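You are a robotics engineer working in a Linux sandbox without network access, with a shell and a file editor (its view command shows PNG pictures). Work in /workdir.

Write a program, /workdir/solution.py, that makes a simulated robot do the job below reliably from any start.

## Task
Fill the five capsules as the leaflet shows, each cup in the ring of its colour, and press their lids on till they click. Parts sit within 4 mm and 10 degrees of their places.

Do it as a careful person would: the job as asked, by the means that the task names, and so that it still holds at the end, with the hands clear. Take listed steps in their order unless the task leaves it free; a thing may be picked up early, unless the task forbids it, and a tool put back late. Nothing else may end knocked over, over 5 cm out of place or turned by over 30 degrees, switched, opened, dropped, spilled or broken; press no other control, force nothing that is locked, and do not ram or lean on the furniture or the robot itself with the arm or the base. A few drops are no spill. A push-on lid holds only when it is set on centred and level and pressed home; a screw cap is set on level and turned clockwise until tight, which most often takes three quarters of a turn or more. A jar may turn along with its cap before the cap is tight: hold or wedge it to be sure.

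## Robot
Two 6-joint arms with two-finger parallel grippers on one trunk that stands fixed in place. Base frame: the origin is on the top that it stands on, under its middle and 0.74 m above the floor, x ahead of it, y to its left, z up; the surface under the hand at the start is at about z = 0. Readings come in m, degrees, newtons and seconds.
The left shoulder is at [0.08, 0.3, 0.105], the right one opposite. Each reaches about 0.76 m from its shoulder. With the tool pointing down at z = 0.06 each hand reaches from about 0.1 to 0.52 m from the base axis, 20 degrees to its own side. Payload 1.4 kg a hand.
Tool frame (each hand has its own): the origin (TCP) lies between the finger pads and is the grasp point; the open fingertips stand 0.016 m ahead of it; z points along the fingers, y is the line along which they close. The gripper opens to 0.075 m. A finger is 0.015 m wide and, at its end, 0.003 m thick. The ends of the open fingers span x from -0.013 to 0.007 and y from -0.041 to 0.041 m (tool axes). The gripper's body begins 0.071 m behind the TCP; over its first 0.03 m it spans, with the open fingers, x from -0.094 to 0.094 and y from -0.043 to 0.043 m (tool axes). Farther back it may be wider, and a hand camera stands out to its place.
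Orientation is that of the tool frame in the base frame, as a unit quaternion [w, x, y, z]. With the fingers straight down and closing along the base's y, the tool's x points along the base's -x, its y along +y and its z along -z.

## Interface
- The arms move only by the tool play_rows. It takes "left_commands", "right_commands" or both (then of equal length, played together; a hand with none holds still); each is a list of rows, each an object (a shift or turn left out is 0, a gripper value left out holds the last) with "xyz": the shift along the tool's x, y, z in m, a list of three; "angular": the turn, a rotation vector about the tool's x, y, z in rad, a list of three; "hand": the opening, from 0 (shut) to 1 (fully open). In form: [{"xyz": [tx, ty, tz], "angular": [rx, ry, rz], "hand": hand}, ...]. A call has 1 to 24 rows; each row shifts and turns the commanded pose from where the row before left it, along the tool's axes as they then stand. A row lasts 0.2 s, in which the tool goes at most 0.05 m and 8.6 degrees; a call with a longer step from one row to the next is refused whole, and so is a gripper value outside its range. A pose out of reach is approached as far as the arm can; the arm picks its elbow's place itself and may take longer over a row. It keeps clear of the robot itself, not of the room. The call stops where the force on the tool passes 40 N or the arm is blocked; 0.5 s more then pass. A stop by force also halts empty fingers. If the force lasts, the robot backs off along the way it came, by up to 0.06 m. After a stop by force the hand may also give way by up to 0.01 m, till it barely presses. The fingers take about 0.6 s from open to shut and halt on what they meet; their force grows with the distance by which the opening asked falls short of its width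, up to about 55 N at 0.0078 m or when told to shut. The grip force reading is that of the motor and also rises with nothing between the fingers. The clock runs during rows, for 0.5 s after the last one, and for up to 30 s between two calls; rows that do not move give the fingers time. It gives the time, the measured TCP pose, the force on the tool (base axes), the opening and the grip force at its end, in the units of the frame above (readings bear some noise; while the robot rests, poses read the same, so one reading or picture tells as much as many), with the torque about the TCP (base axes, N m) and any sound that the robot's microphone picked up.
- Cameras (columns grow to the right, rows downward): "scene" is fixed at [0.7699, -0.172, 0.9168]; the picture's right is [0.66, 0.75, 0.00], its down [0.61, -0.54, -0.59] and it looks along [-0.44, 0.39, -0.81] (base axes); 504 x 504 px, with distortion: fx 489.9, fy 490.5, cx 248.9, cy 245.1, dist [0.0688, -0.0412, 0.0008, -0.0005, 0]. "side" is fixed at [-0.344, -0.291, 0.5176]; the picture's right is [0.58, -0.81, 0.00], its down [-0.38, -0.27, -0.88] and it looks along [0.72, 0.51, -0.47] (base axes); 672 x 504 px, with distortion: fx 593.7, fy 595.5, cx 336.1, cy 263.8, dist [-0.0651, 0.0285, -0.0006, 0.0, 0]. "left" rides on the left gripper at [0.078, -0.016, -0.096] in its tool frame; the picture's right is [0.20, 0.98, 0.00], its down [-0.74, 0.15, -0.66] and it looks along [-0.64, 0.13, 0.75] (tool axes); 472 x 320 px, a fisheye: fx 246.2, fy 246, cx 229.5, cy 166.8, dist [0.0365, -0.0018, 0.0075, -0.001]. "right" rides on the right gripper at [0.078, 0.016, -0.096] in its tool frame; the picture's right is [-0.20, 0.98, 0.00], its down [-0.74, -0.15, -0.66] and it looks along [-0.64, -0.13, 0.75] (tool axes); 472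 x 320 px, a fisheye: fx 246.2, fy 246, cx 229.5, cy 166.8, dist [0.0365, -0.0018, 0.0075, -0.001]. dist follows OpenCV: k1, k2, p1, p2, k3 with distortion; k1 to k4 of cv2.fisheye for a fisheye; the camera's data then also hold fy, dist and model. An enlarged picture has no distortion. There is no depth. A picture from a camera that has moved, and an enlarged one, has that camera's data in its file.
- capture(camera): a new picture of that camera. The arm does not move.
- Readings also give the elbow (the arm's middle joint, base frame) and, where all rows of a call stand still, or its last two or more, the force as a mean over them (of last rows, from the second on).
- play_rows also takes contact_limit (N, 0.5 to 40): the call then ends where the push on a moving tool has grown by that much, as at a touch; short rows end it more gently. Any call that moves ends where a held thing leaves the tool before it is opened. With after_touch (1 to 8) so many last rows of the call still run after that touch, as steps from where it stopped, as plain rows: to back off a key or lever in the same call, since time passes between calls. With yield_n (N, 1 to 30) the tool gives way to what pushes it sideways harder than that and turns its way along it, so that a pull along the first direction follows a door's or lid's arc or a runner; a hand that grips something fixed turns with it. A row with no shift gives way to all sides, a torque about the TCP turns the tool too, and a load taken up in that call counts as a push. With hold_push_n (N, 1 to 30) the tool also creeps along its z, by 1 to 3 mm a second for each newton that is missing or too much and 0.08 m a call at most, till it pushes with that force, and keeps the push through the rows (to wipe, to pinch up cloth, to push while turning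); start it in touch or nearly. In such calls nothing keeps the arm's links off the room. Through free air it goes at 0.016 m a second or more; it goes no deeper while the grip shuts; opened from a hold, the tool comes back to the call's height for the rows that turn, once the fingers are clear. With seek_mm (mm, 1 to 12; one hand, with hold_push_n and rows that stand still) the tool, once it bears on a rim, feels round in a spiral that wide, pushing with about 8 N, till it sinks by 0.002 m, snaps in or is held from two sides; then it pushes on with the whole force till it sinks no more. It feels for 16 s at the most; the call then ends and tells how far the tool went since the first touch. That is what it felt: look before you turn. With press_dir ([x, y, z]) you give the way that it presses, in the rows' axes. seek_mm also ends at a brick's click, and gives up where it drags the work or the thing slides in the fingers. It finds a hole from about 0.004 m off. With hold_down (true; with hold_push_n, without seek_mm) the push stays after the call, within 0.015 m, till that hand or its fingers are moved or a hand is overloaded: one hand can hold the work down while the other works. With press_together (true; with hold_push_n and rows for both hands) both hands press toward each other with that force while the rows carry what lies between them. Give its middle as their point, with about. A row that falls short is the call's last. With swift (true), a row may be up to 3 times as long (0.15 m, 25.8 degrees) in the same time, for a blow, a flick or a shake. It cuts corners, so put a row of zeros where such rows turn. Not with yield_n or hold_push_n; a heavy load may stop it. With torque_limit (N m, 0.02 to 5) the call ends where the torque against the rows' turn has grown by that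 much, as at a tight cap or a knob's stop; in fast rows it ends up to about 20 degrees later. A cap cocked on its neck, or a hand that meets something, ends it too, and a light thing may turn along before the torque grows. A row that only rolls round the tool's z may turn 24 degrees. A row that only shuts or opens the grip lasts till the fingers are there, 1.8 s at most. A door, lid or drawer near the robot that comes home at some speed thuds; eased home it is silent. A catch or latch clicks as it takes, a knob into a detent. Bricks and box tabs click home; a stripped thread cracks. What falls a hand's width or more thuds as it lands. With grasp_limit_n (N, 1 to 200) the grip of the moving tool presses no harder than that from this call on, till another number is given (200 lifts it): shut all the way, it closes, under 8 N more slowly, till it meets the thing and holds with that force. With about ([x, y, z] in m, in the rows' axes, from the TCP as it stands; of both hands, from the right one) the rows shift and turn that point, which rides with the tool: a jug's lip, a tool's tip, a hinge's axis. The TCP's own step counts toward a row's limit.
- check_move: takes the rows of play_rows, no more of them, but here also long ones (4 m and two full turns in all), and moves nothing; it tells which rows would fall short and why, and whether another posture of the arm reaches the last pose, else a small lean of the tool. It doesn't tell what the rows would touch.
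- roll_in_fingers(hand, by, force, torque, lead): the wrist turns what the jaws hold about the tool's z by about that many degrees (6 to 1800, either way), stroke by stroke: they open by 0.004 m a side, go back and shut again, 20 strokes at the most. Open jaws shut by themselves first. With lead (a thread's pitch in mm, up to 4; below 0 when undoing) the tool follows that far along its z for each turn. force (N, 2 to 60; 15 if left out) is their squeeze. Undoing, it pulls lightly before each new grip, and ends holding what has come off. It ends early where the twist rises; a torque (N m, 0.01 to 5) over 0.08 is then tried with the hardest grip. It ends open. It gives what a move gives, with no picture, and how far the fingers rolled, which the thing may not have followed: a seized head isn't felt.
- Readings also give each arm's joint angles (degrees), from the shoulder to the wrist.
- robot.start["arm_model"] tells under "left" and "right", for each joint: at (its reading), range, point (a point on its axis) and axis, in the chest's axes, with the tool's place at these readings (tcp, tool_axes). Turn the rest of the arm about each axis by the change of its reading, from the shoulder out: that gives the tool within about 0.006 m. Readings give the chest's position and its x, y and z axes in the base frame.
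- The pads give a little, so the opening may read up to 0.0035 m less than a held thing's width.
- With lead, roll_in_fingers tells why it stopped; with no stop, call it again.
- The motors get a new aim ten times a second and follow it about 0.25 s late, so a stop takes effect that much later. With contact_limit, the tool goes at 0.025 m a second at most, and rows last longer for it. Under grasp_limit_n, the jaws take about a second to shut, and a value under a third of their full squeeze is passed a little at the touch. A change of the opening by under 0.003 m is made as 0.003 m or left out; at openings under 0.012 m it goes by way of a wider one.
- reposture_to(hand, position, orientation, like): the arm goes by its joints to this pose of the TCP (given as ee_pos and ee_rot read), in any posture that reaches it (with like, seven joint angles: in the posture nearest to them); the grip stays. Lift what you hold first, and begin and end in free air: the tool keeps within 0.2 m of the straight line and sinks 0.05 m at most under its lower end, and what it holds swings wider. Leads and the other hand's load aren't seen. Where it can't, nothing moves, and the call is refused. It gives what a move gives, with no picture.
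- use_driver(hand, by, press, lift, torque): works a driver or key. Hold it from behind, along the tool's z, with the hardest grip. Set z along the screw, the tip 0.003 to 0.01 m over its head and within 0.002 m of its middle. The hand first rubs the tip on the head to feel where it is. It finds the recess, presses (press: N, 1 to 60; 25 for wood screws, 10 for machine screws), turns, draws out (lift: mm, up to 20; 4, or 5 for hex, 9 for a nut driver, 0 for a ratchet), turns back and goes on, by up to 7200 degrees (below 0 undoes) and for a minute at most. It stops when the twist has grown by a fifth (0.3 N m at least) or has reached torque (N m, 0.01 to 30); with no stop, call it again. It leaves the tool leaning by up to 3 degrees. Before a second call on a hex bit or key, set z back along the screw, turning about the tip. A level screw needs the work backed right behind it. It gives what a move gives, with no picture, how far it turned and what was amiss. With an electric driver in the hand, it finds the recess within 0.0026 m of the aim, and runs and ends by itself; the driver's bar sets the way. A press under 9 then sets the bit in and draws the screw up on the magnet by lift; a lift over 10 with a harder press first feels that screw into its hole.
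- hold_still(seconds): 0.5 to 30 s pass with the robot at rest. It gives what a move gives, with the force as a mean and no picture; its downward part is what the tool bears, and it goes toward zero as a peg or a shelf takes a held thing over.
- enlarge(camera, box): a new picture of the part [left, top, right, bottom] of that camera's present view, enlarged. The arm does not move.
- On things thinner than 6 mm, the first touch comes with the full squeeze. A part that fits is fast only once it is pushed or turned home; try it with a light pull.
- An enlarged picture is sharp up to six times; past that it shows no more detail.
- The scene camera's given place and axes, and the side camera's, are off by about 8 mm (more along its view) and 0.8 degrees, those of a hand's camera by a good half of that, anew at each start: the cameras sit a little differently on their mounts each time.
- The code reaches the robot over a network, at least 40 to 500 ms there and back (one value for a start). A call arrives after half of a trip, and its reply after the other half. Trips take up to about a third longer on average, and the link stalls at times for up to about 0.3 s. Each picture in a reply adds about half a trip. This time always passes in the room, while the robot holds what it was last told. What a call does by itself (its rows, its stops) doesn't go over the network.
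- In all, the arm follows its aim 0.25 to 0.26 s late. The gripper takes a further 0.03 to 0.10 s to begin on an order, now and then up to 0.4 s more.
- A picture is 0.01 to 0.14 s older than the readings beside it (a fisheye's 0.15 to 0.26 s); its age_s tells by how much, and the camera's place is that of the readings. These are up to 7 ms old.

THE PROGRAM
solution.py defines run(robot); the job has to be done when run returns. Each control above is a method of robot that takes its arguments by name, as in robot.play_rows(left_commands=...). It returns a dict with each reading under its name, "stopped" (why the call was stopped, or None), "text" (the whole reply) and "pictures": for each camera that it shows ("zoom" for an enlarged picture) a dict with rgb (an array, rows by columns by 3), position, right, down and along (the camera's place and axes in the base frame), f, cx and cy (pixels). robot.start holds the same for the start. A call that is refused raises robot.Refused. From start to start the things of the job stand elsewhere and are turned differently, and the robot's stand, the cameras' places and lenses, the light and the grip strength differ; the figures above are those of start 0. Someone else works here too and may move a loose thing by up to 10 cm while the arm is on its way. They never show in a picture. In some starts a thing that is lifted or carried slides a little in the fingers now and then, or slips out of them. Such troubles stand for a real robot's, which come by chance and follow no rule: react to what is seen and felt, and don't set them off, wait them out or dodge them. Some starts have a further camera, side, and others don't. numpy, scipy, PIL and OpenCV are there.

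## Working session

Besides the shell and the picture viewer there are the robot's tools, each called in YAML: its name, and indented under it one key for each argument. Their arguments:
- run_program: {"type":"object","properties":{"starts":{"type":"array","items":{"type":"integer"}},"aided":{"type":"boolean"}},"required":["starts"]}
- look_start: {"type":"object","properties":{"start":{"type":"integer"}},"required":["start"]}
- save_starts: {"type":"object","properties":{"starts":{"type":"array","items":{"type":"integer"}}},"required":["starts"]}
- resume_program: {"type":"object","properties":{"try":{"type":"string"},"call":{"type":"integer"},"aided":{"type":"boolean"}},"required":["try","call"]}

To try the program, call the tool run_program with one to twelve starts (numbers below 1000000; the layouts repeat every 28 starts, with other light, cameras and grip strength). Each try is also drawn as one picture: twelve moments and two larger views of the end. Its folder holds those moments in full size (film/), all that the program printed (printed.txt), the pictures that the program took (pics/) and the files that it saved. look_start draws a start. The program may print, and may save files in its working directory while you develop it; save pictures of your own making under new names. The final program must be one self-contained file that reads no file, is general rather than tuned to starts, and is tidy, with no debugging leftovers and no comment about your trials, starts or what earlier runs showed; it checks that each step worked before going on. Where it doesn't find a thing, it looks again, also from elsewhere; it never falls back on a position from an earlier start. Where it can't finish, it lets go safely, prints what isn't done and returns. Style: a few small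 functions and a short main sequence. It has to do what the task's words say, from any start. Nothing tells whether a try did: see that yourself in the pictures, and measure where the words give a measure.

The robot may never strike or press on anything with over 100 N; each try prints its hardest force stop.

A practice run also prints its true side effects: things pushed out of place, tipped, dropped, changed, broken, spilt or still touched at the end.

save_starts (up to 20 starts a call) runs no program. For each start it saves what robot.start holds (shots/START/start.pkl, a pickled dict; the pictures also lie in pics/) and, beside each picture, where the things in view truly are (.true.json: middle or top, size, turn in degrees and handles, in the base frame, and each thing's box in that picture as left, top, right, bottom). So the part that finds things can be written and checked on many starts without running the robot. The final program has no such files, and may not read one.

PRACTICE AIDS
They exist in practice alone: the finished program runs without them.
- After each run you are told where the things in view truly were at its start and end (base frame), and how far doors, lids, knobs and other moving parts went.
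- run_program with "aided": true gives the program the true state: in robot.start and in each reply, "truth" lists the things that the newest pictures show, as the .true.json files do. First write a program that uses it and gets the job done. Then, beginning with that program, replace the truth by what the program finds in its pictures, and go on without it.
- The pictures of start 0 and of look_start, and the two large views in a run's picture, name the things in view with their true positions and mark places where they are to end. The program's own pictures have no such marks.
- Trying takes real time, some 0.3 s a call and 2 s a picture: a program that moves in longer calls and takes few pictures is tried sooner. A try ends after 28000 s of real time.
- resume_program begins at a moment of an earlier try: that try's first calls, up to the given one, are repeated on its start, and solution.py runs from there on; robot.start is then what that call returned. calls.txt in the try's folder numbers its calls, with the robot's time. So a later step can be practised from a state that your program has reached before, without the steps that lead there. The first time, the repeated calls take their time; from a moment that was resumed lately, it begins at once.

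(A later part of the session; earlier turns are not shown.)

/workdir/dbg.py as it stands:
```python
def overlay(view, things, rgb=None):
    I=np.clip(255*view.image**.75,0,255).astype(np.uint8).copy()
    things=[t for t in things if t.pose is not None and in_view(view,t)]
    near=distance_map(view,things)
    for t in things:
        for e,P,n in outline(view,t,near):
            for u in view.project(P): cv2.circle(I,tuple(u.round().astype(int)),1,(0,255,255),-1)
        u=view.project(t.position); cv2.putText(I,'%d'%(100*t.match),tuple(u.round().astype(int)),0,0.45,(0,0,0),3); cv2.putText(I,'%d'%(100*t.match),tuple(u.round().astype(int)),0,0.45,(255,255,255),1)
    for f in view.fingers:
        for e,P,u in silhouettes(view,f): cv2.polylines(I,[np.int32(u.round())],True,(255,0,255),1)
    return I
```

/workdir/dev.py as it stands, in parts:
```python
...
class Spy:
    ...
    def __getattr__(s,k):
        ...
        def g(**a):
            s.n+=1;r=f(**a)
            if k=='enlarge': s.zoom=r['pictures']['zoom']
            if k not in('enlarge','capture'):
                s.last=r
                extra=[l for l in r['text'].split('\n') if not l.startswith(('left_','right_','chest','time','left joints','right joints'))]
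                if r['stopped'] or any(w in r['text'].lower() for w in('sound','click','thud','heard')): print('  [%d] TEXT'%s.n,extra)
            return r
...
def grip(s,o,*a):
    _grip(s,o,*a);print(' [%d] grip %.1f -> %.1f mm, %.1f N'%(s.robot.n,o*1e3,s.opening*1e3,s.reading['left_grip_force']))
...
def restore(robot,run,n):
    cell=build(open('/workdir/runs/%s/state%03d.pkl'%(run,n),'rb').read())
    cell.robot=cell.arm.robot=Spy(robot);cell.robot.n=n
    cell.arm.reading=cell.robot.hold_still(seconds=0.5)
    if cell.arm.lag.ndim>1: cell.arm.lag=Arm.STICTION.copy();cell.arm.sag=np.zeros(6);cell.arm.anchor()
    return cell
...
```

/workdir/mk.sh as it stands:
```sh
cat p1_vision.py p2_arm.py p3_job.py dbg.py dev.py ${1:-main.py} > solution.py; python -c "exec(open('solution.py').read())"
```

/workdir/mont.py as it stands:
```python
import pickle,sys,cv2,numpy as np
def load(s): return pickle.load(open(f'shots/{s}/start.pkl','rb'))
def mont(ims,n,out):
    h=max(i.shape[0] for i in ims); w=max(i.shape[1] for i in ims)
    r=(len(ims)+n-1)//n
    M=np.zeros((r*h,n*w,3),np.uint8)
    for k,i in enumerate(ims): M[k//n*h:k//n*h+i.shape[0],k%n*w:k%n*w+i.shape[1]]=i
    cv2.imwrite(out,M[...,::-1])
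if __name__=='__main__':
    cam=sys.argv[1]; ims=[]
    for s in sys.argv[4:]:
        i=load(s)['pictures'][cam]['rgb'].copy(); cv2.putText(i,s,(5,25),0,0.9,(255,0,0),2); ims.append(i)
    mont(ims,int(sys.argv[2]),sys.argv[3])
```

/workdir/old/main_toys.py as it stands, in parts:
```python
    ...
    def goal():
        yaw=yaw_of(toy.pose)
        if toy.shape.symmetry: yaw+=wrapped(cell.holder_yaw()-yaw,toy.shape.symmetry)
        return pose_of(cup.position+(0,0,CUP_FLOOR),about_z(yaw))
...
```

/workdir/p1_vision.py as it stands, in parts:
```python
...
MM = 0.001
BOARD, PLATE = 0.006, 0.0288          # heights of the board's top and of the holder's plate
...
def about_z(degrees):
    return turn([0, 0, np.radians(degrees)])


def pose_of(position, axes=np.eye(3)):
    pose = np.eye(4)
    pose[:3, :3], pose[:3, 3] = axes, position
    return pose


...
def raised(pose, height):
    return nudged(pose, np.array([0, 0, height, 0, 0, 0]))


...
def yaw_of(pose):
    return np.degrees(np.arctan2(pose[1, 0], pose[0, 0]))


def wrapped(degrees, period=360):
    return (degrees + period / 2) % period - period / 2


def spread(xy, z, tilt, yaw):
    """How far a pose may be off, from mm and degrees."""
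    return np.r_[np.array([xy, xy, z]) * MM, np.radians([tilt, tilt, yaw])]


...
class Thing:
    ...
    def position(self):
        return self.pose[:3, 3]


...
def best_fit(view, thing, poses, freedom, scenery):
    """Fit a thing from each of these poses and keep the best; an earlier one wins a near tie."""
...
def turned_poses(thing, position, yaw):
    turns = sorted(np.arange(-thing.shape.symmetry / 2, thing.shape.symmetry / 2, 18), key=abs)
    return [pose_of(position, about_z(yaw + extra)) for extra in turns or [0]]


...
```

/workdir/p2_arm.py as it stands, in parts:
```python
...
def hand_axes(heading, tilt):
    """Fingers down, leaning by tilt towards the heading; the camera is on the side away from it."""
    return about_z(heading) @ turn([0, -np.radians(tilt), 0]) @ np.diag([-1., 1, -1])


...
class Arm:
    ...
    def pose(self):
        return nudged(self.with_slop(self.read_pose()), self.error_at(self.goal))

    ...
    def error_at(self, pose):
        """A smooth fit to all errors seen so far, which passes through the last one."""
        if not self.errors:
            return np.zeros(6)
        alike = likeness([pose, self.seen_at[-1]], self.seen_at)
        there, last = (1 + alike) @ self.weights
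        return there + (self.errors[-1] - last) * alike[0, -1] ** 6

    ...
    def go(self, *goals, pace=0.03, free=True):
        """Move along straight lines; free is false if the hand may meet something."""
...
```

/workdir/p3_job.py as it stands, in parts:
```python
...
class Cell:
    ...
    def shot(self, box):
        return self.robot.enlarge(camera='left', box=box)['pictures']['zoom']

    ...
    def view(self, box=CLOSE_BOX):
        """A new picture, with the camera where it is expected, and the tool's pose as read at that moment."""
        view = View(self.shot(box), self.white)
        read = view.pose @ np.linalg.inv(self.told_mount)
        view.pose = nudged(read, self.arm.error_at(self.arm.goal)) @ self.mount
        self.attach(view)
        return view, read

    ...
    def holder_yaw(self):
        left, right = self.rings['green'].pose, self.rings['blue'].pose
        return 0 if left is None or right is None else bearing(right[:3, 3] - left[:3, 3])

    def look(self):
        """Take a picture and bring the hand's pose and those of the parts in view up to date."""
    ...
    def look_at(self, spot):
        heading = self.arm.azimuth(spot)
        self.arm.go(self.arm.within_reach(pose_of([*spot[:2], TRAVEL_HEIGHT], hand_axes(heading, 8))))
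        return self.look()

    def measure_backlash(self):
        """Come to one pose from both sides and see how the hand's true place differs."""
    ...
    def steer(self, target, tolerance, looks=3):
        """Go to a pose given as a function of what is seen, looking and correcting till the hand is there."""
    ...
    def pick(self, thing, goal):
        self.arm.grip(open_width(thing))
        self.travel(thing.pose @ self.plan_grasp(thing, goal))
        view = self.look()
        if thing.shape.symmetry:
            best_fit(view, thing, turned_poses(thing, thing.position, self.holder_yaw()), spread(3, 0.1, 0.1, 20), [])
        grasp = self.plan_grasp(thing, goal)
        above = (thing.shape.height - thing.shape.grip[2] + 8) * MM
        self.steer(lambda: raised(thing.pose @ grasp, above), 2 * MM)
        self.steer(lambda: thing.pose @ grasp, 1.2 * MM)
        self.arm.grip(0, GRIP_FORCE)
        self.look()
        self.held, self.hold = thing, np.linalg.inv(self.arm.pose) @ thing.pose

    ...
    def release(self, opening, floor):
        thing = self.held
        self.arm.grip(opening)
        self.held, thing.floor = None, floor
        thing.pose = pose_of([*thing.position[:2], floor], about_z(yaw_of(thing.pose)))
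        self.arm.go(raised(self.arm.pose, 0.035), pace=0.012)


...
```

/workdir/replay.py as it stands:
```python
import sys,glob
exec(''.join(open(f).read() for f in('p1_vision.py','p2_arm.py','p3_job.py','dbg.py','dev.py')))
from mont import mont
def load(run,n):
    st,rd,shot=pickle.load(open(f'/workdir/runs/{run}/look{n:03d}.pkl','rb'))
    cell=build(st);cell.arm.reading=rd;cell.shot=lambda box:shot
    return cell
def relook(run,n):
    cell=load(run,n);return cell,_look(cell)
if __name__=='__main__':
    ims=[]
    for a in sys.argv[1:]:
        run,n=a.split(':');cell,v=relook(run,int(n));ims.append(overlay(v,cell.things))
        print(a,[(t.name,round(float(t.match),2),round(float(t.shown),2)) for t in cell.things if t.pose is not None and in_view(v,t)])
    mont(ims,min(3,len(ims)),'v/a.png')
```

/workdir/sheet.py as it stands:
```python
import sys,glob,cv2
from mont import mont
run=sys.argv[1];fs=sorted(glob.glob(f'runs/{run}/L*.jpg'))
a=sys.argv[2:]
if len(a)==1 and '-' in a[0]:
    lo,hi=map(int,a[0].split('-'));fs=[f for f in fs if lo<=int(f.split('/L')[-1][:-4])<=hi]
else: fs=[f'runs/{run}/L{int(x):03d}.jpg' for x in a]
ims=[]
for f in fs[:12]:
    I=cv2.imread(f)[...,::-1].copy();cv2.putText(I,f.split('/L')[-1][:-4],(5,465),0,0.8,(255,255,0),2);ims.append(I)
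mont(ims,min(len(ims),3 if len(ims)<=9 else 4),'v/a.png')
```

resume_program:
  try: "009_start1"
  call: 209

```text
start 1: the program ran to its end; ended at 601 s after 177 calls; force stops 0; side effects: none; picture: runs/021_start1/film.png
truly, at the start (base frame, m): capsule holder middle [0.368, 0.141, 0.024], turned -135.0 degrees; green capsule cup middle [0.54, 0.367, 0.021], turned -135.0 degrees; toy duck middle [0.549, 0.269, 0.017], turned -135.0 degrees; pink capsule cup middle [0.637, 0.357, 0.021], turned -135.0 degrees; toy die middle [0.284, 0.004, 0.015], turned -135.0 degrees; blue capsule cup middle [0.583, 0.411, 0.021], turned -135.0 degrees; toy car middle [0.506, 0.226, 0.014], turned -135.0 degrees; red capsule cup middle [0.452, 0.279, 0.021], turned -135.0 degrees; star eraser middle [0.241, -0.041, 0.014], turned -135.0 degrees; yellow capsule cup middle [0.496, 0.323, 0.021], turned -135.0 degrees; bouncy ball middle [0.593, 0.313, 0.017], turned -135.0 degrees; clear capsule lid middle [0.152, -0.128, 0.019], turned -135.0 degrees; clear capsule lid middle [0.23, 0.057, 0.019], turned -135.0 degrees; clear capsule lid middle [0.186, 0.013, 0.019], turned -135.0 degrees; clear capsule lid middle [0.142, -0.03, 0.019], turned -135.0 degrees; clear capsule lid middle [0.098, -0.074, 0.019], turned -135.0 degrees
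truly, at the end (base frame, m): capsule holder middle [0.368, 0.141, 0.024], turned -135.0 degrees; green capsule cup middle [0.44, 0.166, 0.043], turned -154.0 degrees; toy duck middle [0.55, 0.269, 0.017], turned -135.0 degrees; pink capsule cup middle [0.391, 0.117, 0.043], turned -149.0 degrees; toy die middle [0.284, 0.003, 0.015], turned -135.0 degrees; blue capsule cup middle [0.343, 0.069, 0.043], turned 180.0 degrees; toy car middle [0.506, 0.225, 0.014], turned -135.0 degrees; red capsule cup middle [0.37, 0.186, 0.044], turned -155.0 degrees; star eraser middle [0.241, -0.041, 0.014], turned -135.0 degrees; yellow capsule cup middle [0.325, 0.137, 0.043], turned -167.0 degrees; bouncy ball middle [0.593, 0.313, 0.017], turned -135.0 degrees; clear capsule lid middle [0.391, 0.117, 0.065], turned -83.0 degrees; clear capsule lid middle [0.23, 0.057, 0.019], turned -135.0 degrees; clear capsule lid middle [0.325, 0.137, 0.065], turned -69.0 degrees; clear capsule lid middle [0.343, 0.069, 0.065], turned -79.0 degrees; clear capsule lid middle [0.44, 0.166, 0.065], turned -61.0 degrees
 mm, 0.0 N
 [348] look 0.1s miss [-1.3  0.5 -2.8  0.5  0.3 -0.2] jump [ 1.2  0.1 -0.  -0.1 -0.2 -0.2]   
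 [350] look 0.1s miss [ 0.1  0.1  0.8  0.6  0.5 -0. ] jump [-0.7  0.7 -0.2 -0.4 -0.5 -0. ]   
 [353] look 0.1s miss [ 0.5  0.3  0.9 -0.1 -0.   1.4] jump [ 0.1 -0.1 -0.4  0.3  0.2 -0. ]   
 [354] grip 0.0 -> 43.0 mm, 11.0 N
 [355] look 0.1s miss [ 2.2 -1.9  0.5 -0.   0.   0.7] jump [-0.3  1.  -0.  -0.   0.  -0.5]   
 [358] look 0.3s miss [-4.3  0.1 -0.4 -0.4 -0.9  0.5] jump [ 3.7  1.3  0.7  0.5  0.9 -0.2] hold [ 1.7  0.7 21.   0.5 -0.1] m0.73  
 [361] look 0.3s miss [ 0.6  1.1  0.7 -0.5 -0.   0. ] jump [-0.3 -0.2 -0.4  0.2  0.2 -0. ] hold [ 1.7  0.  20.7 -1.  -0.1] m0.98  red ring?0.44
 [363] look 0.3s miss [ 0.1  0.2  0.5 -0.7  1.4  0.3] jump [ 0.  -0.3  0.1  0.1  0.   0.1] hold [ 1.8  0.  20.5 -1.5 -0.5] m1.00  
== above yellow: call 363, t=564
   hover [ 0.5 -0.3  9.7 -0.3 -1.7] F [-0.5, -0.3, 0.6] [-0.01, -0.01, -0.01]
   down [ 1.9 -0.8  2.9 -0.7 -0.2] F [-0.2, -0.2, 0.9] [0.0, -0.04, -0.02]
 [365] look 0.3s miss [-1.7  0.9  0.5  0.5  0.7  0.3] jump [ 0.  -0.3 -0.3 -0.1 -0.1  0.1] hold [ 1.9 -0.1 20.3 -0.6  0.7] m1.00  
   seen [ 1.9 -1.6  2.7 -0.9 -0.2] F [-0.2, -0.2, 0.9] [0.0, -0.04, -0.02]
 [366] grip 56.0 -> 55.8 mm, 0.2 N
 [368] look 0.3s miss [-0.7  1.1 -1.5 -0.2  0.2  0.1] jump [ 0.7 -0.9  0.   0.2 -0.1 -0.1]   red ring?0.40
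 [369] grip 0.0 -> 0.0 mm, 14.1 N
 [372] look 0.3s miss [-0.4 -0.7  0.   0.1 -0.1 -0.6] jump [ 0.5  0.3  0.1 -0.1  0.   0. ]   red ring?0.42
   press 0 [ -2.4   2.4  41.9  38.9 163.9] F [0.2, -0.7, 1.4] [0.01, 0.03, 0.01]
   press 4 [ -2.9   2.7  41.3  39.1 164. ] F [0.4, -0.9, 7.9] [-0.03, -0.01, -0.02]
   press 8 [ -3.1   2.9  41.   38.9 164.1] F [0.4, -0.6, 10.3] [0.0, 0.01, 0.04]
   press 12 [ -3.7   2.1  40.7  39.2 164.1] F [1.7, -1.3, 15.9] [0.0, -0.02, -0.01]
  [378] TEXT ['heard: snap']
   press 16 [ -3.6   2.4  39.8  39.3 164.3] F [-0.5, 0.4, 19.6] [-0.07, -0.04, 0.0]
   press 20 [ -3.8   2.7  38.7  39.2 164.5] F [-0.6, 0.4, 23.8] [-0.08, -0.09, 0.01]
   press 25 [ -4.6   3.1  35.3  39.3 165.2] F [0.5, 1.1, 26.8] [-0.09, -0.11, 0.0]
   press 30 [ -4.5   2.9  35.2  39.3 165.1] F [-0.6, 1.6, 31.2] [-0.08, -0.17, 0.01]
 [382] look 0.3s miss [-1.  -1.1  1.3 -0.2 -0.6  0. ] jump [ 3.4 -0.8  5.3 -0.5 -0.7  0.1]   
   let up [  1.9  -0.7  45.9  38.7 162.9] F [-1.0, 0.2, 4.6] [-0.04, -0.03, 0.02]
 [386] look 0.3s miss [ 1.5 -1.5  4.5 -0.8 -1.   0. ] jump [-2.   1.3 -4.3  0.7  0.9 -0.1]   
== yellow lid: call 386, t=601
```

```bash
cd /workdir && grep -E "TEXT|press|seen|hover|down|let up|==|grip" runs/021_start1/printed.txt | cut -c1-130 | head -75; python sheet.py 021_start1 $(ls runs/021_start1/L*.jpg | sed 's/.*L//;s/.jpg//' | awk '($1>225&&$1<256)||$1>362' | tail -9)
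```

```text
 [218] grip 59.0 -> 59.2 mm, 0.0 N
 [233] grip 0.0 -> 42.8 mm, 8.5 N
== above green: call 243, t=380
   hover [ 0.7 -0.4  9.8 -1.  -0.8] F [1.2, -1.1, 1.2] [-0.01, 0.0, -0.02]
   down [ 0.5 -0.2  4.1 -0.1 -0.1] F [-0.7, 0.5, 0.2] [0.01, 0.01, 0.02]
   seen [ 0.7  0.7  3.8 -0.6 -0.4] F [-0.7, 0.5, 0.2] [0.01, 0.01, 0.02]
 [246] grip 0.0 -> 46.3 mm, 31.8 N
   press 0 [-0.1  0.9  1.4 -0.2 -0.1] F [-0.9, -0.3, 0.9] [-0.02, 0.01, 0.0]
   press 4 [ 0.1  1.5 -0.   0.1 -0. ] F [-0.6, 0.5, 6.5] [-0.01, -0.05, 0.04]
   press 8 [ 0.   1.3 -0.4  0.1 -0. ] F [-2.3, 0.8, 9.0] [0.03, -0.09, -0.01]
   press 12 [-0.1  1.2 -0.8  0.2 -0.1] F [-0.4, 0.8, 14.8] [-0.01, -0.14, -0.01]
   press 16 [-0.3  1.4 -1.8  0.3 -0. ] F [-0.9, 1.6, 18.8] [0.02, -0.12, 0.03]
  [252] TEXT ['heard: snap']
   press 20 [-0.5  1.5 -2.2  0.4 -0. ] F [-2.8, 2.0, 22.3] [-0.04, -0.25, -0.01]
   press 25 [-2.6  1.8 -6.8  1.2  0.4] F [-2.0, 2.5, 25.8] [-0.02, -0.36, 0.02]
   press 30 [-3.4  2.3 -7.7  1.5  0.5] F [-3.3, -0.1, 30.8] [-0.06, -0.27, 0.01]
   let up [ 6.8  1.9  5.3 -1.4 -1.4] F [-0.3, 0.9, 2.9] [-0.01, -0.09, 0.01]
 [258] grip 56.0 -> 56.3 mm, 0.1 N
== green lid: call 260, t=404
 [261] grip 59.0 -> 59.2 mm, 0.0 N
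 [273] grip 0.0 -> 43.7 mm, 10.5 N
== above pink: call 285, t=444
   hover [ 0.4  0.5 11.  -0.4 -1.2] F [0.4, 0.7, -0.4] [0.02, -0.04, 0.02]
   down [ 0.6 -0.2  1.3 -0.1 -0.2] F [-0.1, -0.3, 0.1] [0.0, 0.0, -0.03]
   seen [ 2.4  2.6  1.  -0.1 -0.4] F [-0.1, -0.3, 0.1] [0.0, 0.0, -0.03]
 [288] grip 56.0 -> 56.0 mm, 0.0 N
 [291] grip 0.0 -> 0.0 mm, 12.7 N
   press 0 [ -4.1   2.   43.1  38.3 164.2] F [-0.1, -0.9, 2.4] [0.05, 0.03, 0.0]
   press 4 [ -4.1   2.9  42.5  38.3 164.2] F [0.2, 0.1, 6.7] [0.02, 0.01, 0.0]
   press 8 [ -4.2   3.1  42.1  38.4 164.3] F [-1.0, -0.5, 11.3] [-0.01, -0.04, 0.0]
   press 12 [ -4.5   3.   41.6  38.4 164.5] F [-0.3, -0.2, 14.5] [-0.02, -0.01, -0.01]
  [299] TEXT ['heard: snap']
   press 16 [ -4.6   2.1  40.4  38.6 164.4] F [-0.3, 0.9, 20.7] [-0.02, -0.03, 0.02]
   press 20 [ -4.3   2.8  40.1  38.2 164.5] F [-0.2, 0.3, 25.0] [-0.05, -0.08, -0.02]
   press 25 [ -6.    2.5  35.5  38.6 165.3] F [-0.7, 1.5, 26.9] [-0.05, -0.09, 0.0]
   press 30 [ -6.    2.6  35.3  38.6 165.3] F [-0.9, 2.0, 32.0] [-0.05, -0.1, -0.02]
   let up [  0.7  -0.5  47.2  37.7 162.2] F [-0.7, -0.2, 4.0] [-0.05, -0.02, -0.02]
== pink lid: call 307, t=478
 [308] grip 59.0 -> 59.6 mm, 0.1 N
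 [318] grip 0.0 -> 42.7 mm, 9.9 N
== above blue: call 327, t=510
   hover [ 0.5  0.1 10.9 -1.6 -1.4] F [0.3, -0.3, 0.7] [0.01, 0.0, 0.0]
   down [ 0.1 -0.5  3.1 -0.1 -0.1] F [-0.9, 0.9, -0.5] [0.0, 0.0, 0.01]
   seen [-0.   0.2  2.8 -0.  -0.2] F [-0.9, 0.9, -0.5] [0.0, 0.0, 0.01]
 [330] grip 0.0 -> 46.4 mm, 32.0 N
   press 0 [-1.5  1.3  0.5  0.3 -0.2] F [0.3, -0.9, 2.7] [0.01, 0.0, 0.02]
   press 4 [-1.   1.7  0.1  0.3 -0.2] F [0.5, 0.1, 5.5] [-0.04, -0.05, 0.0]
   press 8 [-0.8  1.3 -0.4  0.4 -0.3] F [-0.4, 0.8, 9.6] [-0.06, -0.12, 0.01]
   press 12 [-1.1  1.3 -1.3  0.4 -0.1] F [0.2, 0.7, 17.1] [-0.07, -0.05, 0.0]
   press 16 [-1.   0.9 -1.4  0.3 -0.2] F [-0.9, -0.1, 18.9] [-0.02, -0.09, 0.0]
  [336] TEXT ['heard: snap']
   press 20 [-0.8  1.1 -2.1  0.4 -0.3] F [-0.3, 1.7, 22.0] [-0.11, -0.23, -0.01]
   press 25 [-2.5  2.7 -6.   1.3  0. ] F [0.0, 1.9, 26.9] [-0.15, -0.24, 0.02]
   press 30 [-2.3  3.6 -7.2  1.4  0.1] F [-1.9, 0.0, 32.4] [-0.18, -0.28, 0.04]
   let up [ 5.5 -1.   4.5 -1.5 -0.8] F [-0.5, 0.2, 3.7] [-0.08, -0.08, 0.0]
 [342] grip 56.0 -> 56.5 mm, 0.1 N
== blue lid: call 344, t=534
 [345] grip 59.0 -> 59.6 mm, 0.0 N
 [354] grip 0.0 -> 43.0 mm, 11.0 N
== above yellow: call 363, t=564
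   hover [ 0.5 -0.3  9.7 -0.3 -1.7] F [-0.5, -0.3, 0.6] [-0.01, -0.01, -0.01]
   down [ 1.9 -0.8  2.9 -0.7 -0.2] F [-0.2, -0.2, 0.9] [0.0, -0.04, -0.02]
   seen [ 1.9 -1.6  2.7 -0.9 -0.2] F [-0.2, -0.2, 0.9] [0.0, -0.04, -0.02]
 [366] grip 56.0 -> 55.8 mm, 0.2 N
 [369] grip 0.0 -> 0.0 mm, 14.1 N
   press 0 [ -2.4   2.4  41.9  38.9 163.9] F [0.2, -0.7, 1.4] [0.01, 0.03, 0.01]
   press 4 [ -2.9   2.7  41.3  39.1 164. ] F [0.4, -0.9, 7.9] [-0.03, -0.01, -0.02]
   press 8 [ -3.1   2.9  41.   38.9 164.1] F [0.4, -0.6, 10.3] [0.0, 0.01, 0.04]
   press 12 [ -3.7   2.1  40.7  39.2 164.1] F [1.7, -1.3, 15.9] [0.0, -0.02, -0.01]
  [378] TEXT ['heard: snap']
   press 16 [ -3.6   2.4  39.8  39.3 164.3] F [-0.5, 0.4, 19.6] [-0.07, -0.04, 0.0]
   press 20 [ -3.8   2.7  38.7  39.2 164.5] F [-0.6, 0.4, 23.8] [-0.08, -0.09, 0.01]
   press 25 [ -4.6   3.1  35.3  39.3 165.2] F [0.5, 1.1, 26.8] [-0.09, -0.11, 0.0]
   press 30 [ -4.5   2.9  35.2  39.3 165.1] F [-0.6, 1.6, 31.2] [-0.08, -0.17, 0.01]
   let up [  1.9  -0.7  45.9  38.7 162.9] F [-1.0, 0.2, 4.6] [-0.04, -0.03, 0.02]
```

View /workdir/v/a.png

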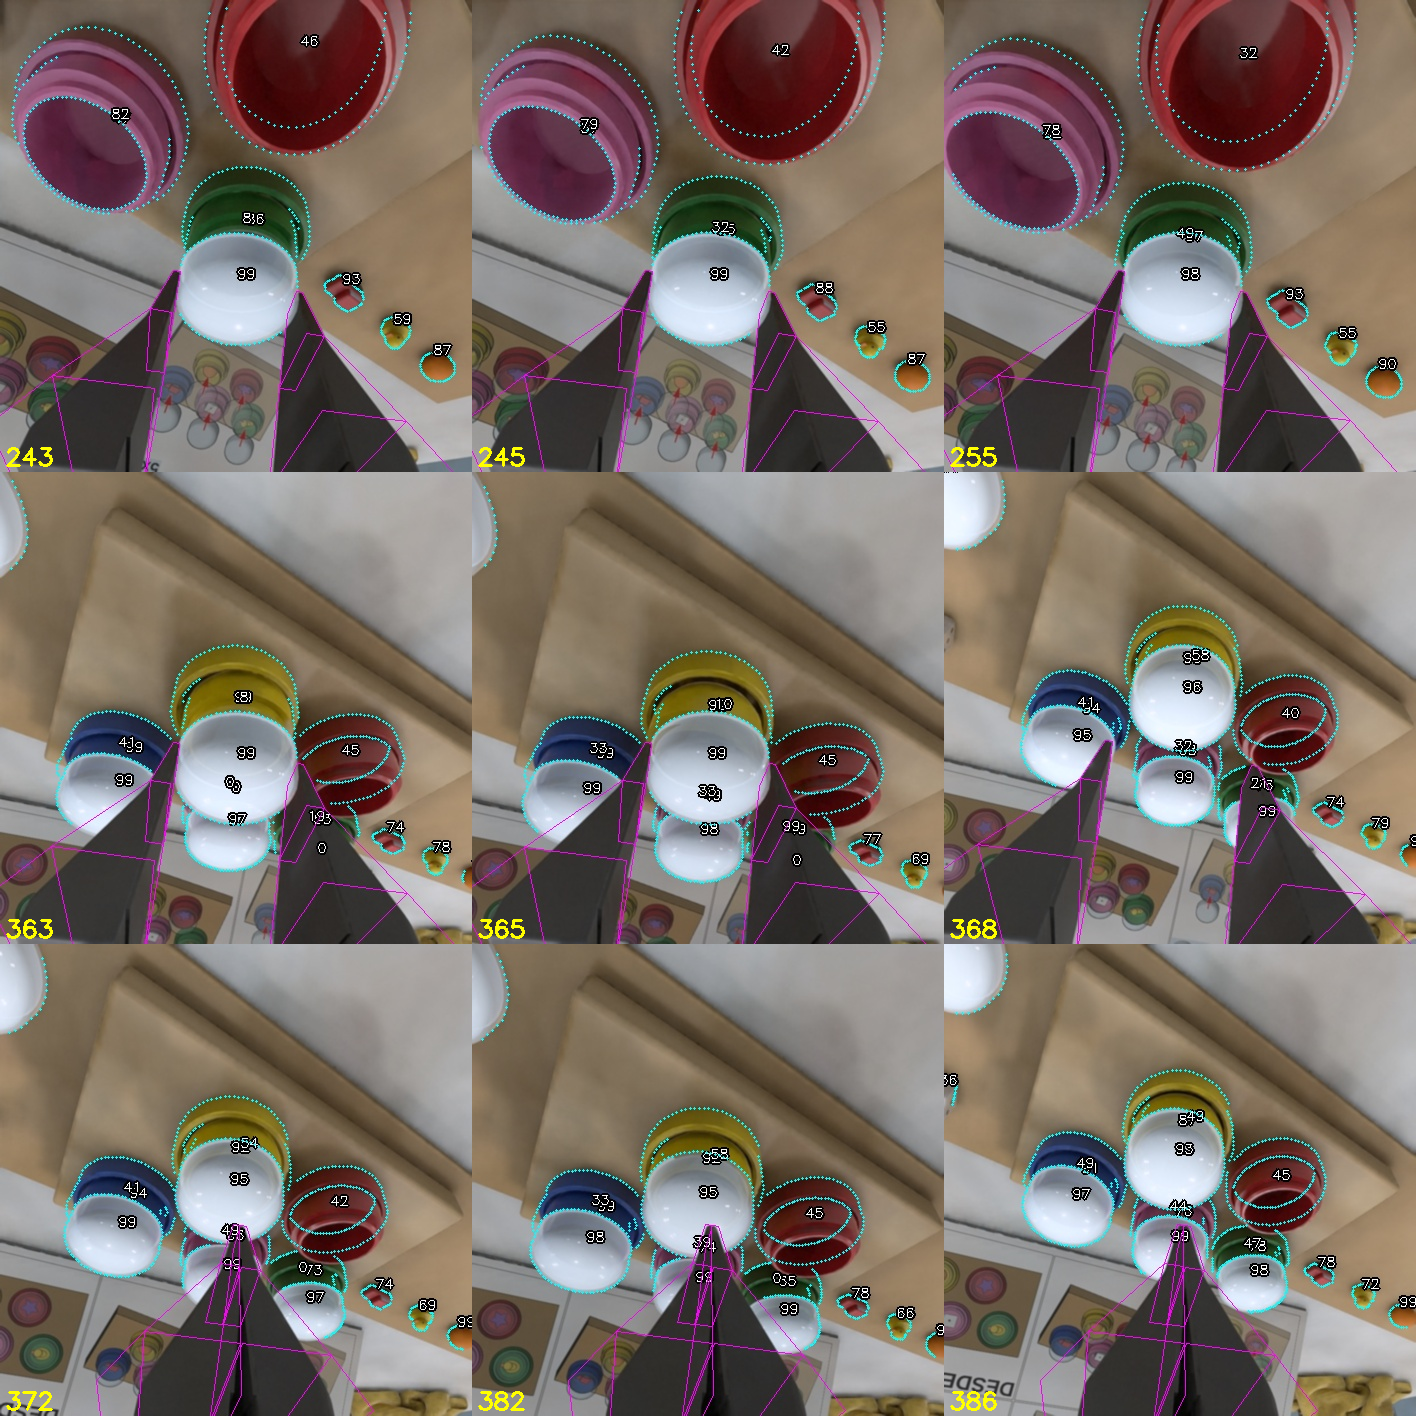

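```bash
cd /workdir && cp main.py old/main_lids.py && python - <<'EOF'
s=open('dev.py').read()
s=s.replace("            if k=='enlarge': s.zoom=r['pictures']['zoom']\n","            if k=='enlarge': s.zoom=r['pictures']['zoom']\n            if r.get('truth'): s.truth=r['truth']\n")
s+='''
def true(cell,name):
    t=cell.robot.capture(camera='scene')['truth'];t=t['things'] if isinstance(t,dict) else t
    t=[x for x in t if name in x['name']]
    if not t:
        t=cell.robot.capture(camera='left')['truth'];t=t['things'] if isinstance(t,dict) else t;t=[x for x in t if name in x['name']]
    return np.array([*np.array(t[0]['centre'])*1e3,t[0]['yaw'],t[0]['tilt']]) if t else np.full(5,np.nan)
'''
open('dev.py','w').write(s)
s=open('p3_job.py').read()
s=s.replace("""        if thing.shape.symmetry:
            best_fit(view, thing, turned_poses(thing, thing.position, self.holder_yaw()), spread(3, 0.1, 0.1, 20), [])
""","")
s=s.replace("        view = self.look()\n        grasp =","        self.look()\n        grasp =")
open('p3_job.py','w').write(s)
EOF
cat > main.py <<'EOF'
def run(robot):
    cell=restore(robot,'009_start1',209);arm=cell.arm;out=[]
    arm.go(pose_of([.39,.15,.115],hand_axes(-25,15)));cell.look();cell.measure_backlash()
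    for colour in('pink','red','blue','green','yellow'):
        toy=cell.toys[colour];home=pose_of(toy.position.copy(),about_z(cell.holder_yaw()))
        for h,extra in[(6,3.5),(12,3.5),(18,3.5),(18,6),(12,6),(18,3.5),(18,6),(24,6)]:
            try:
                if toy.pose is None: cell.look_at(home[:3,3])
                if toy.shape.symmetry: toy.pose[:3,:3]=about_z(cell.holder_yaw()+wrapped(yaw_of(toy.pose)-cell.holder_yaw(),min(toy.shape.symmetry,180)))
                else: toy.pose[:3,:3]=home[:3,:3]
                t0=true(cell,toy.name);cell.pick(toy,home);w=arm.opening
                tool=lambda:raised(home,h*MM)@np.linalg.inv(cell.hold)
                cell.steer(tool,1.5*MM,2);a=true(cell,toy.name);est=toy.position.copy()
                cell.release(w+extra*MM,BOARD);b=true(cell,toy.name);cell.look()
                out.append('%s h%.0f +%.1f w%.1f held yaw %.0f tilt %.0f moved %s'%(toy.name,a[2]-t0[2],extra,w*1e3,a[3],a[4],(b-a)[[0,1,3]].tolist()+[b[4]])+(' seen '+str((toy.position-est)[:2]*1e3)+' %.0f/%.0f'%(yaw_of(toy.pose),b[3]) if toy.pose is not None else ' lost'))
            except Exception as e:
                out.append('%s failed %r'%(toy.name,e));cell.held=None;arm.grip(.05);arm.go(raised(arm.pose,.04));break
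    open('out.txt','w').write('\n'.join(out)+'\n');print('\n'*30)
EOF
sh mk.sh
```

```text
(no output)
```

resume_program:
  try: "009_start1"
  call: 209
  aided: true

```text
start 1: the program crashed; ended at 1057 s after 600 calls; force stops 0; side effects: none; picture: runs/022_start1/film.png
truly, at the start (base frame, m): capsule holder middle [0.368, 0.141, 0.024], turned -135.0 degrees; green capsule cup middle [0.54, 0.367, 0.021], turned -135.0 degrees; toy duck middle [0.549, 0.269, 0.017], turned -135.0 degrees; pink capsule cup middle [0.637, 0.357, 0.021], turned -135.0 degrees; toy die middle [0.284, 0.004, 0.015], turned -135.0 degrees; blue capsule cup middle [0.583, 0.411, 0.021], turned -135.0 degrees; toy car middle [0.506, 0.226, 0.014], turned -135.0 degrees; red capsule cup middle [0.452, 0.279, 0.021], turned -135.0 degrees; star eraser middle [0.241, -0.041, 0.014], turned -135.0 degrees; yellow capsule cup middle [0.496, 0.323, 0.021], turned -135.0 degrees; bouncy ball middle [0.593, 0.313, 0.017], turned -135.0 degrees; clear capsule lid middle [0.152, -0.128, 0.019], turned -135.0 degrees; clear capsule lid middle [0.23, 0.057, 0.019], turned -135.0 degrees; clear capsule lid middle [0.186, 0.013, 0.019], turned -135.0 degrees; clear capsule lid middle [0.142, -0.03, 0.019], turned -135.0 degrees; clear capsule lid middle [0.098, -0.074, 0.019], turned -135.0 degrees
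truly, at the end (base frame, m): capsule holder middle [0.368, 0.141, 0.024], turned -135.0 degrees; green capsule cup middle [0.438, 0.166, 0.043], turned -155.0 degrees; toy duck middle [0.549, 0.269, 0.017], turned -132.0 degrees; pink capsule cup middle [0.389, 0.119, 0.043], turned -150.0 degrees; toy die middle [0.285, 0.003, 0.015], turned -135.0 degrees; blue capsule cup middle [0.342, 0.07, 0.043], turned 179.0 degrees; toy car middle [0.508, 0.227, 0.014], turned -132.0 degrees; red capsule cup middle [0.369, 0.187, 0.044], turned -154.0 degrees; star eraser middle [0.24, -0.041, 0.014], turned -134.0 degrees; yellow capsule cup middle [0.323, 0.14, 0.043], turned -167.0 degrees; bouncy ball middle [0.593, 0.313, 0.017], turned -135.0 degrees; clear capsule lid middle [0.152, -0.128, 0.019], turned -135.0 degrees; clear capsule lid middle [0.23, 0.057, 0.019], turned -135.0 degrees; clear capsule lid middle [0.186, 0.013, 0.019], turned -135.0 degrees; clear capsule lid middle [0.142, -0.03, 0.019], turned -135.0 degrees; clear capsule lid middle [0.098, -0.074, 0.019], turned -135.0 degrees
-3.8 -1.1  0.9 -0.3] jump [ 1.2 -1.1 -1.7  0.9 -0.8  0. ]   
 [747] look 0.1s miss [-1.  -1.2 -3.7  0.5 -0.7 -0.6] jump [-0.2  0.5  1.5 -0.   0.9  0. ]   
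 [751] look 0.1s miss [-0.8  1.3 -1.2 -0.2 -0.2 -0.3] jump [ 0.3 -1.2  0.5  0.2  0.3 -0.2]   
 [756] look 0.1s miss [-0.4 -0.7 -1.3 -0.4  0.5  0.6] jump [ 0.6  1.   0.   0.3 -0.  -0.1]   
 [760] look 0.1s miss [-0.4 -0.3 -1.8  0.2  1.6 -0.7] jump [ 0.7  0.3  0.7 -0.3 -0.3 -0. ]   
 [761] grip 0.0 -> 10.6 mm, 23.4 N
 [762] look 0.1s miss [-0.3 -0.3  0.2 -0.2  0.1  0. ] jump [-0.1 -0.2  0.1  0.1 -0.1  0.1]   
 [765] look 0.1s miss [-0.1  1.  -1.9 -0.2 -0.  -0.4] jump [-0.5 -0.8  0.3  0.4  0.4 -0.1] hold [ 3.4  0.3 31.8  0.  -0.1] m0.77  
 [767] grip 14.1 -> 13.7 mm, 0.0 N
 [770] look 0.1s miss [0.3 0.2 1.5 0.6 1.2 0. ] jump [-1.2  0.5 -1.1 -0.5 -0.8  0.1]   
 [772] grip 23.0 -> 22.7 mm, 0.1 N
 [775] look 0.1s miss [ 1.6  1.3  5.9 -1.  -0.   0. ] jump [ 0.4 -2.2 -3.4  1.  -0.7  0. ]   
 [781] look 0.1s miss [ 1.5 -2.7  2.2  0.8 -1.3 -0.7] jump [-0.5  2.5  1.1 -0.9  0.1  0.2]   
 [783] look 0.1s miss [ 0.6 -0.  -0.6  2.4 -0.5 -0.3] jump [-1.  -0.1  0.9 -1.  -0.2  0.2]   
 [789] look 0.1s miss [-0.7  1.   1.3 -0.9 -0.7 -1.2] jump [ 1.2 -0.7 -0.2  0.3  0.4 -0.2]   
 [790] grip 0.0 -> 10.6 mm, 21.2 N
 [791] look 0.1s miss [-0.8  0.5 -0.  -1.1  0.1  0.5] jump [-0.7 -0.9  0.2  1.   0.  -0.5]   
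 [794] look 0.1s miss [ 0.5 -2.5 -0.2  0.2 -0.2 -1.6] jump [-1.7  2.5 -1.1 -0.1  0.3  1.1] hold [ 1.1  0.5 30.1 -0.   0.3] m0.74  
 [797] look 0.1s miss [ 1.1  0.1 -0.4  0.7 -0.8  0. ] jump [-1.3 -0.7 -0.6  0.2  0.6 -0.1] hold [ 1.1  0.5 30.1  0.7  0.7] m0.71  
 [799] grip 14.1 -> 14.6 mm, 0.1 N
 [802] look 0.1s miss [-10.5   0.4   8.9   0.2   2.    0.5] jump [0. 0. 0. 0. 0. 0.]   
 [804] grip 23.0 -> 22.7 mm, 0.1 N
 [807] look 0.3s miss [ -6.7   0.4 -14.5   0.4   3.4   0.1] jump [ 0.1  0.6 -0.4 -0.   0.   0.1]  -ball 
 [808] grip 50.0 -> 49.7 mm, 0.1 N
Traceback (most recent call last):
  File "solution.py", line 968, in run
    toy=cell.toys[colour];home=pose_of(toy.position.copy(),about_z(cell.holder_yaw()))
                                       ^^^^^^^^^^^^
  File "solution.py", line 156, in position
    return self.pose[:3, 3]
           ~~~~~~~~~^^^^^^^
TypeError: 'NoneType' object is not subscriptable
```

```bash
cd /workdir && cat runs/022_start1/out.txt
```

```text
cat: runs/022_start1/out.txt: No such file or directory
```

```bash
cd /workdir && python sheet.py 022_start1 747 760 791 797 802 807; grep -c look runs/022_start1/printed.txt; grep -n "failed\|TEXT" runs/022_start1/printed.txt | head; ls -la --time-style=full-iso runs/022_start1/L212.jpg runs/022_start1/L807.jpg runs/021_start1/printed.txt runs/020_start4/printed.txt runs/016_start1/printed.txt| cut -c30-; ls runs/022_start1/pics | tail -5
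```

```text
189
4 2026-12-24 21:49:03.795070918 +0000 runs/016_start1/printed.txt
8 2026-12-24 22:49:17.509187348 +0000 runs/020_start4/printed.txt
8 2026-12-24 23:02:25.255601478 +0000 runs/021_start1/printed.txt
2 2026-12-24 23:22:34.412829004 +0000 runs/022_start1/L807.jpg
843_zoom.png
844_scene.json
844_scene.png
848_zoom.json
848_zoom.pngls: cannot access 'runs/022_start1/L212.jpg': No such file or directory
```

View /workdir/v/a.png

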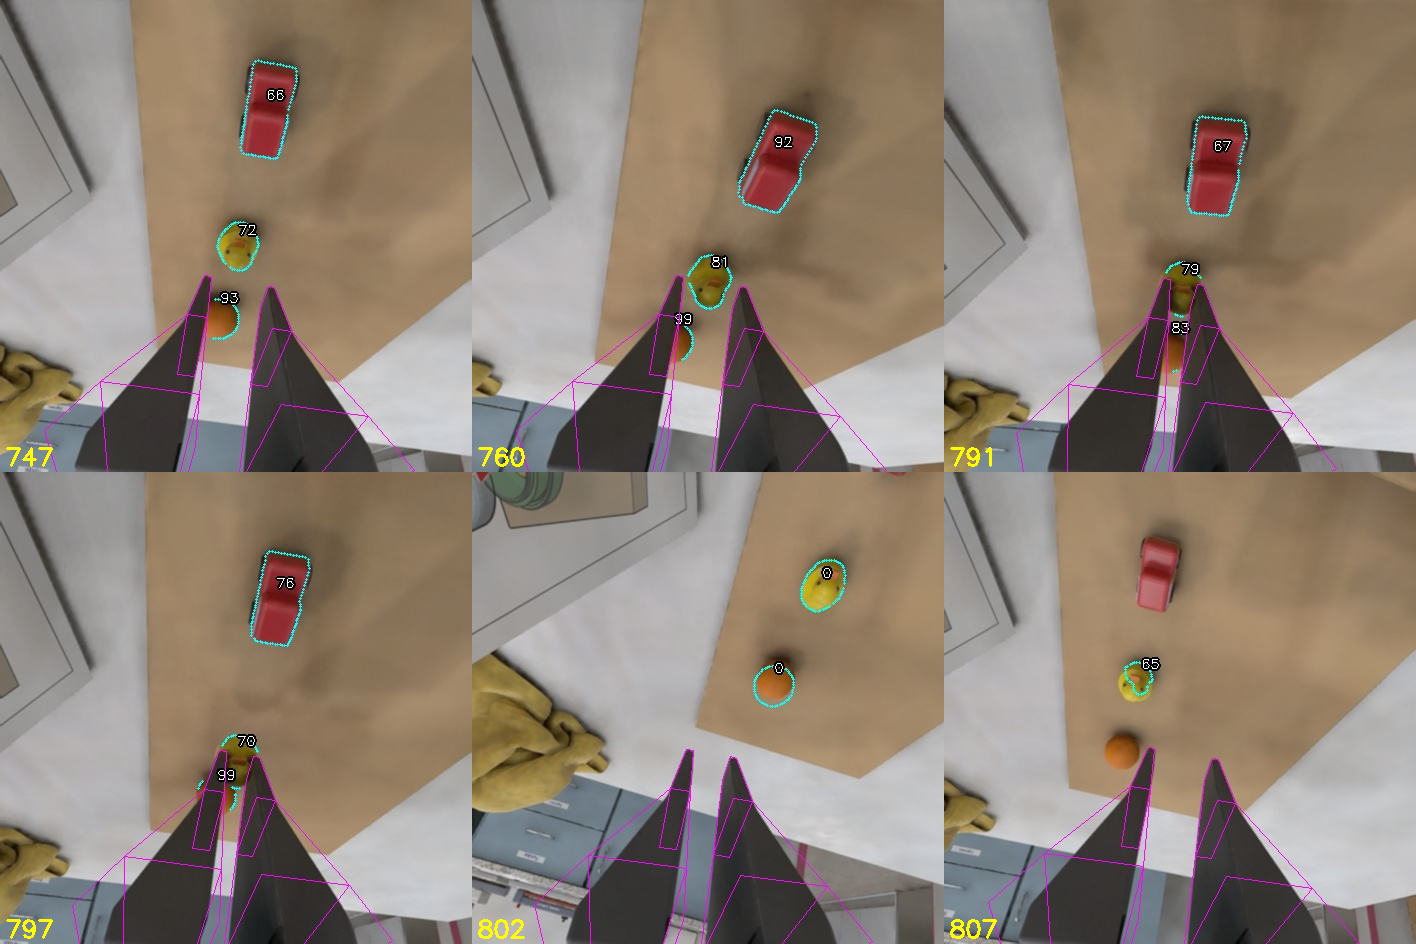

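```bash
cd /workdir && cat > t9.py <<'EOF'
from replay import *
for n in(797,802,807):
    c=load('022_start1',n);r=c.arm.reading
    print(n,r['time'],r['left_ee_pos'],r['left_joint angles'],'goal',c.arm.goal[:3,3]*1e3,np.degrees(np.arccos(-c.arm.goal[2,2])),'err',c.arm.error_at(c.arm.goal)*U,c.shot(0)['position'],len(c.arm.errors))
    print([(t.name,t.position*1e3) for t in c.toys.values() if t.pose is not None])
EOF
python t9.py; tail -12 runs/022_start1/calls.txt | cut -c1-200; grep -n "80[0-9]\]" runs/022_start1/printed.txt | cut -c1-150
```

```text
797 1043.3 [0.5495, 0.2637, 0.0517] [6.0, 55.3, 0.0, 39.2, 77.5, 106.2, 48.0] goal [568.9 269.4  52.6] 20.678864753829647 err [19.7  6.8  1.9 -0.6 -3.8 -0. ] [0.5 0.2 0.1] 247
[('die', array([305.4,  15.7,   5.8])), ('car', array([530.7, 234.4,   6.1])), ('duck', array([573.4, 279. ,  24.5])), ('ball', array([619.1, 319.6,   6.1])), ('star', array([257.7, -26.3,   6. ]))]
802 1047.4 [0.5606, 0.2634, 0.0787] [5.8, 62.7, 0.0, 18.5, 88.5, 105.9, 47.5] goal [567.8 269.1  88.4] 19.789712597651874 err [17.7  5.8  0.7 -0.1 -3.3 -0.2] [0.5 0.2 0.2] 248
[('die', array([305.4,  15.7,   5.8])), ('car', array([530.6, 234.3,   6.1])), ('duck', array([573.4, 276.1,   6. ])), ('ball', array([619.2, 319.6,   6.1])), ('star', array([257.7, -26.3,   6. ]))]
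807 1052.8 [0.5566, 0.2653, 0.1426] [5.4, 43.2, 0.0, 41.4, 75.0, 105.6, 50.8] goal [568.2 270.8 130. ] 26.651769533175553 err [18.3  5.   2.2  0.  -4.5 -0.5] [0.5 0.2 0.2] 248
[('die', array([305.4,  15.7,   5.8])), ('car', array([530.6, 234.3,   6.1])), ('duck', array([573.8, 276.8,   6. ])), ('ball', array([618.7, 319.1,   6.1])), ('star', array([257.7, -26.3,   6. ]))]
798 1043.8 s capture
799 1045.0 s play_rows
800 1047.4 s play_rows
801 1047.6 s capture
802 1047.9 s enlarge
803 1048.3 s capture
804 1049.7 s play_rows
805 1050.6 s reposture_to
806 1052.8 s play_rows
807 1053.0 s enlarge
808 1054.9 s play_rows
809 1057.4 s play_rows
269: [802] look 0.1s miss [-10.5   0.4   8.9   0.2   2.    0.5] jump [0. 0. 0. 0. 0. 0.]   
270: [804] grip 23.0 -> 22.7 mm, 0.1 N
271: [807] look 0.3s miss [ -6.7   0.4 -14.5   0.4   3.4   0.1] jump [ 0.1  0.6 -0.4 -0.   0.   0.1]  -ball 
272: [808] grip 50.0 -> 49.7 mm, 0.1 N
```

```bash
cd /workdir && cat > t9.py <<'EOF'
from replay import *
np.set_printoptions(precision=3)
ims=[]
for n in(797,802,807):
    c=load('022_start1',n);s=c.shot(0);print(n,s['position'],s['along'],s['f'],s['cx'],s['cy']);ims.append(s['rgb'])
    v,read=c.view();ims.append(overlay(v,c.things));print(v.pose[:3,3],v.pose[:3,2])
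mont(ims[::2]+ims[1::2],3,'v/a.png')
EOF
python t9.py
```

```text
797 [0.491 0.175 0.118] [ 0.485  0.707 -0.515] 346.6 232.5 312.3
[0.502 0.178 0.115] [ 0.52   0.699 -0.491]
802 [0.501 0.175 0.15 ] [ 0.525  0.698 -0.487] 346.6 232.5 312.3
[0.512 0.177 0.145] [ 0.556  0.693 -0.459]
807 [0.487 0.176 0.2  ] [ 0.553  0.714 -0.429] 346.6 232.5 312.3
[0.497 0.177 0.194] [ 0.593  0.707 -0.385]
```

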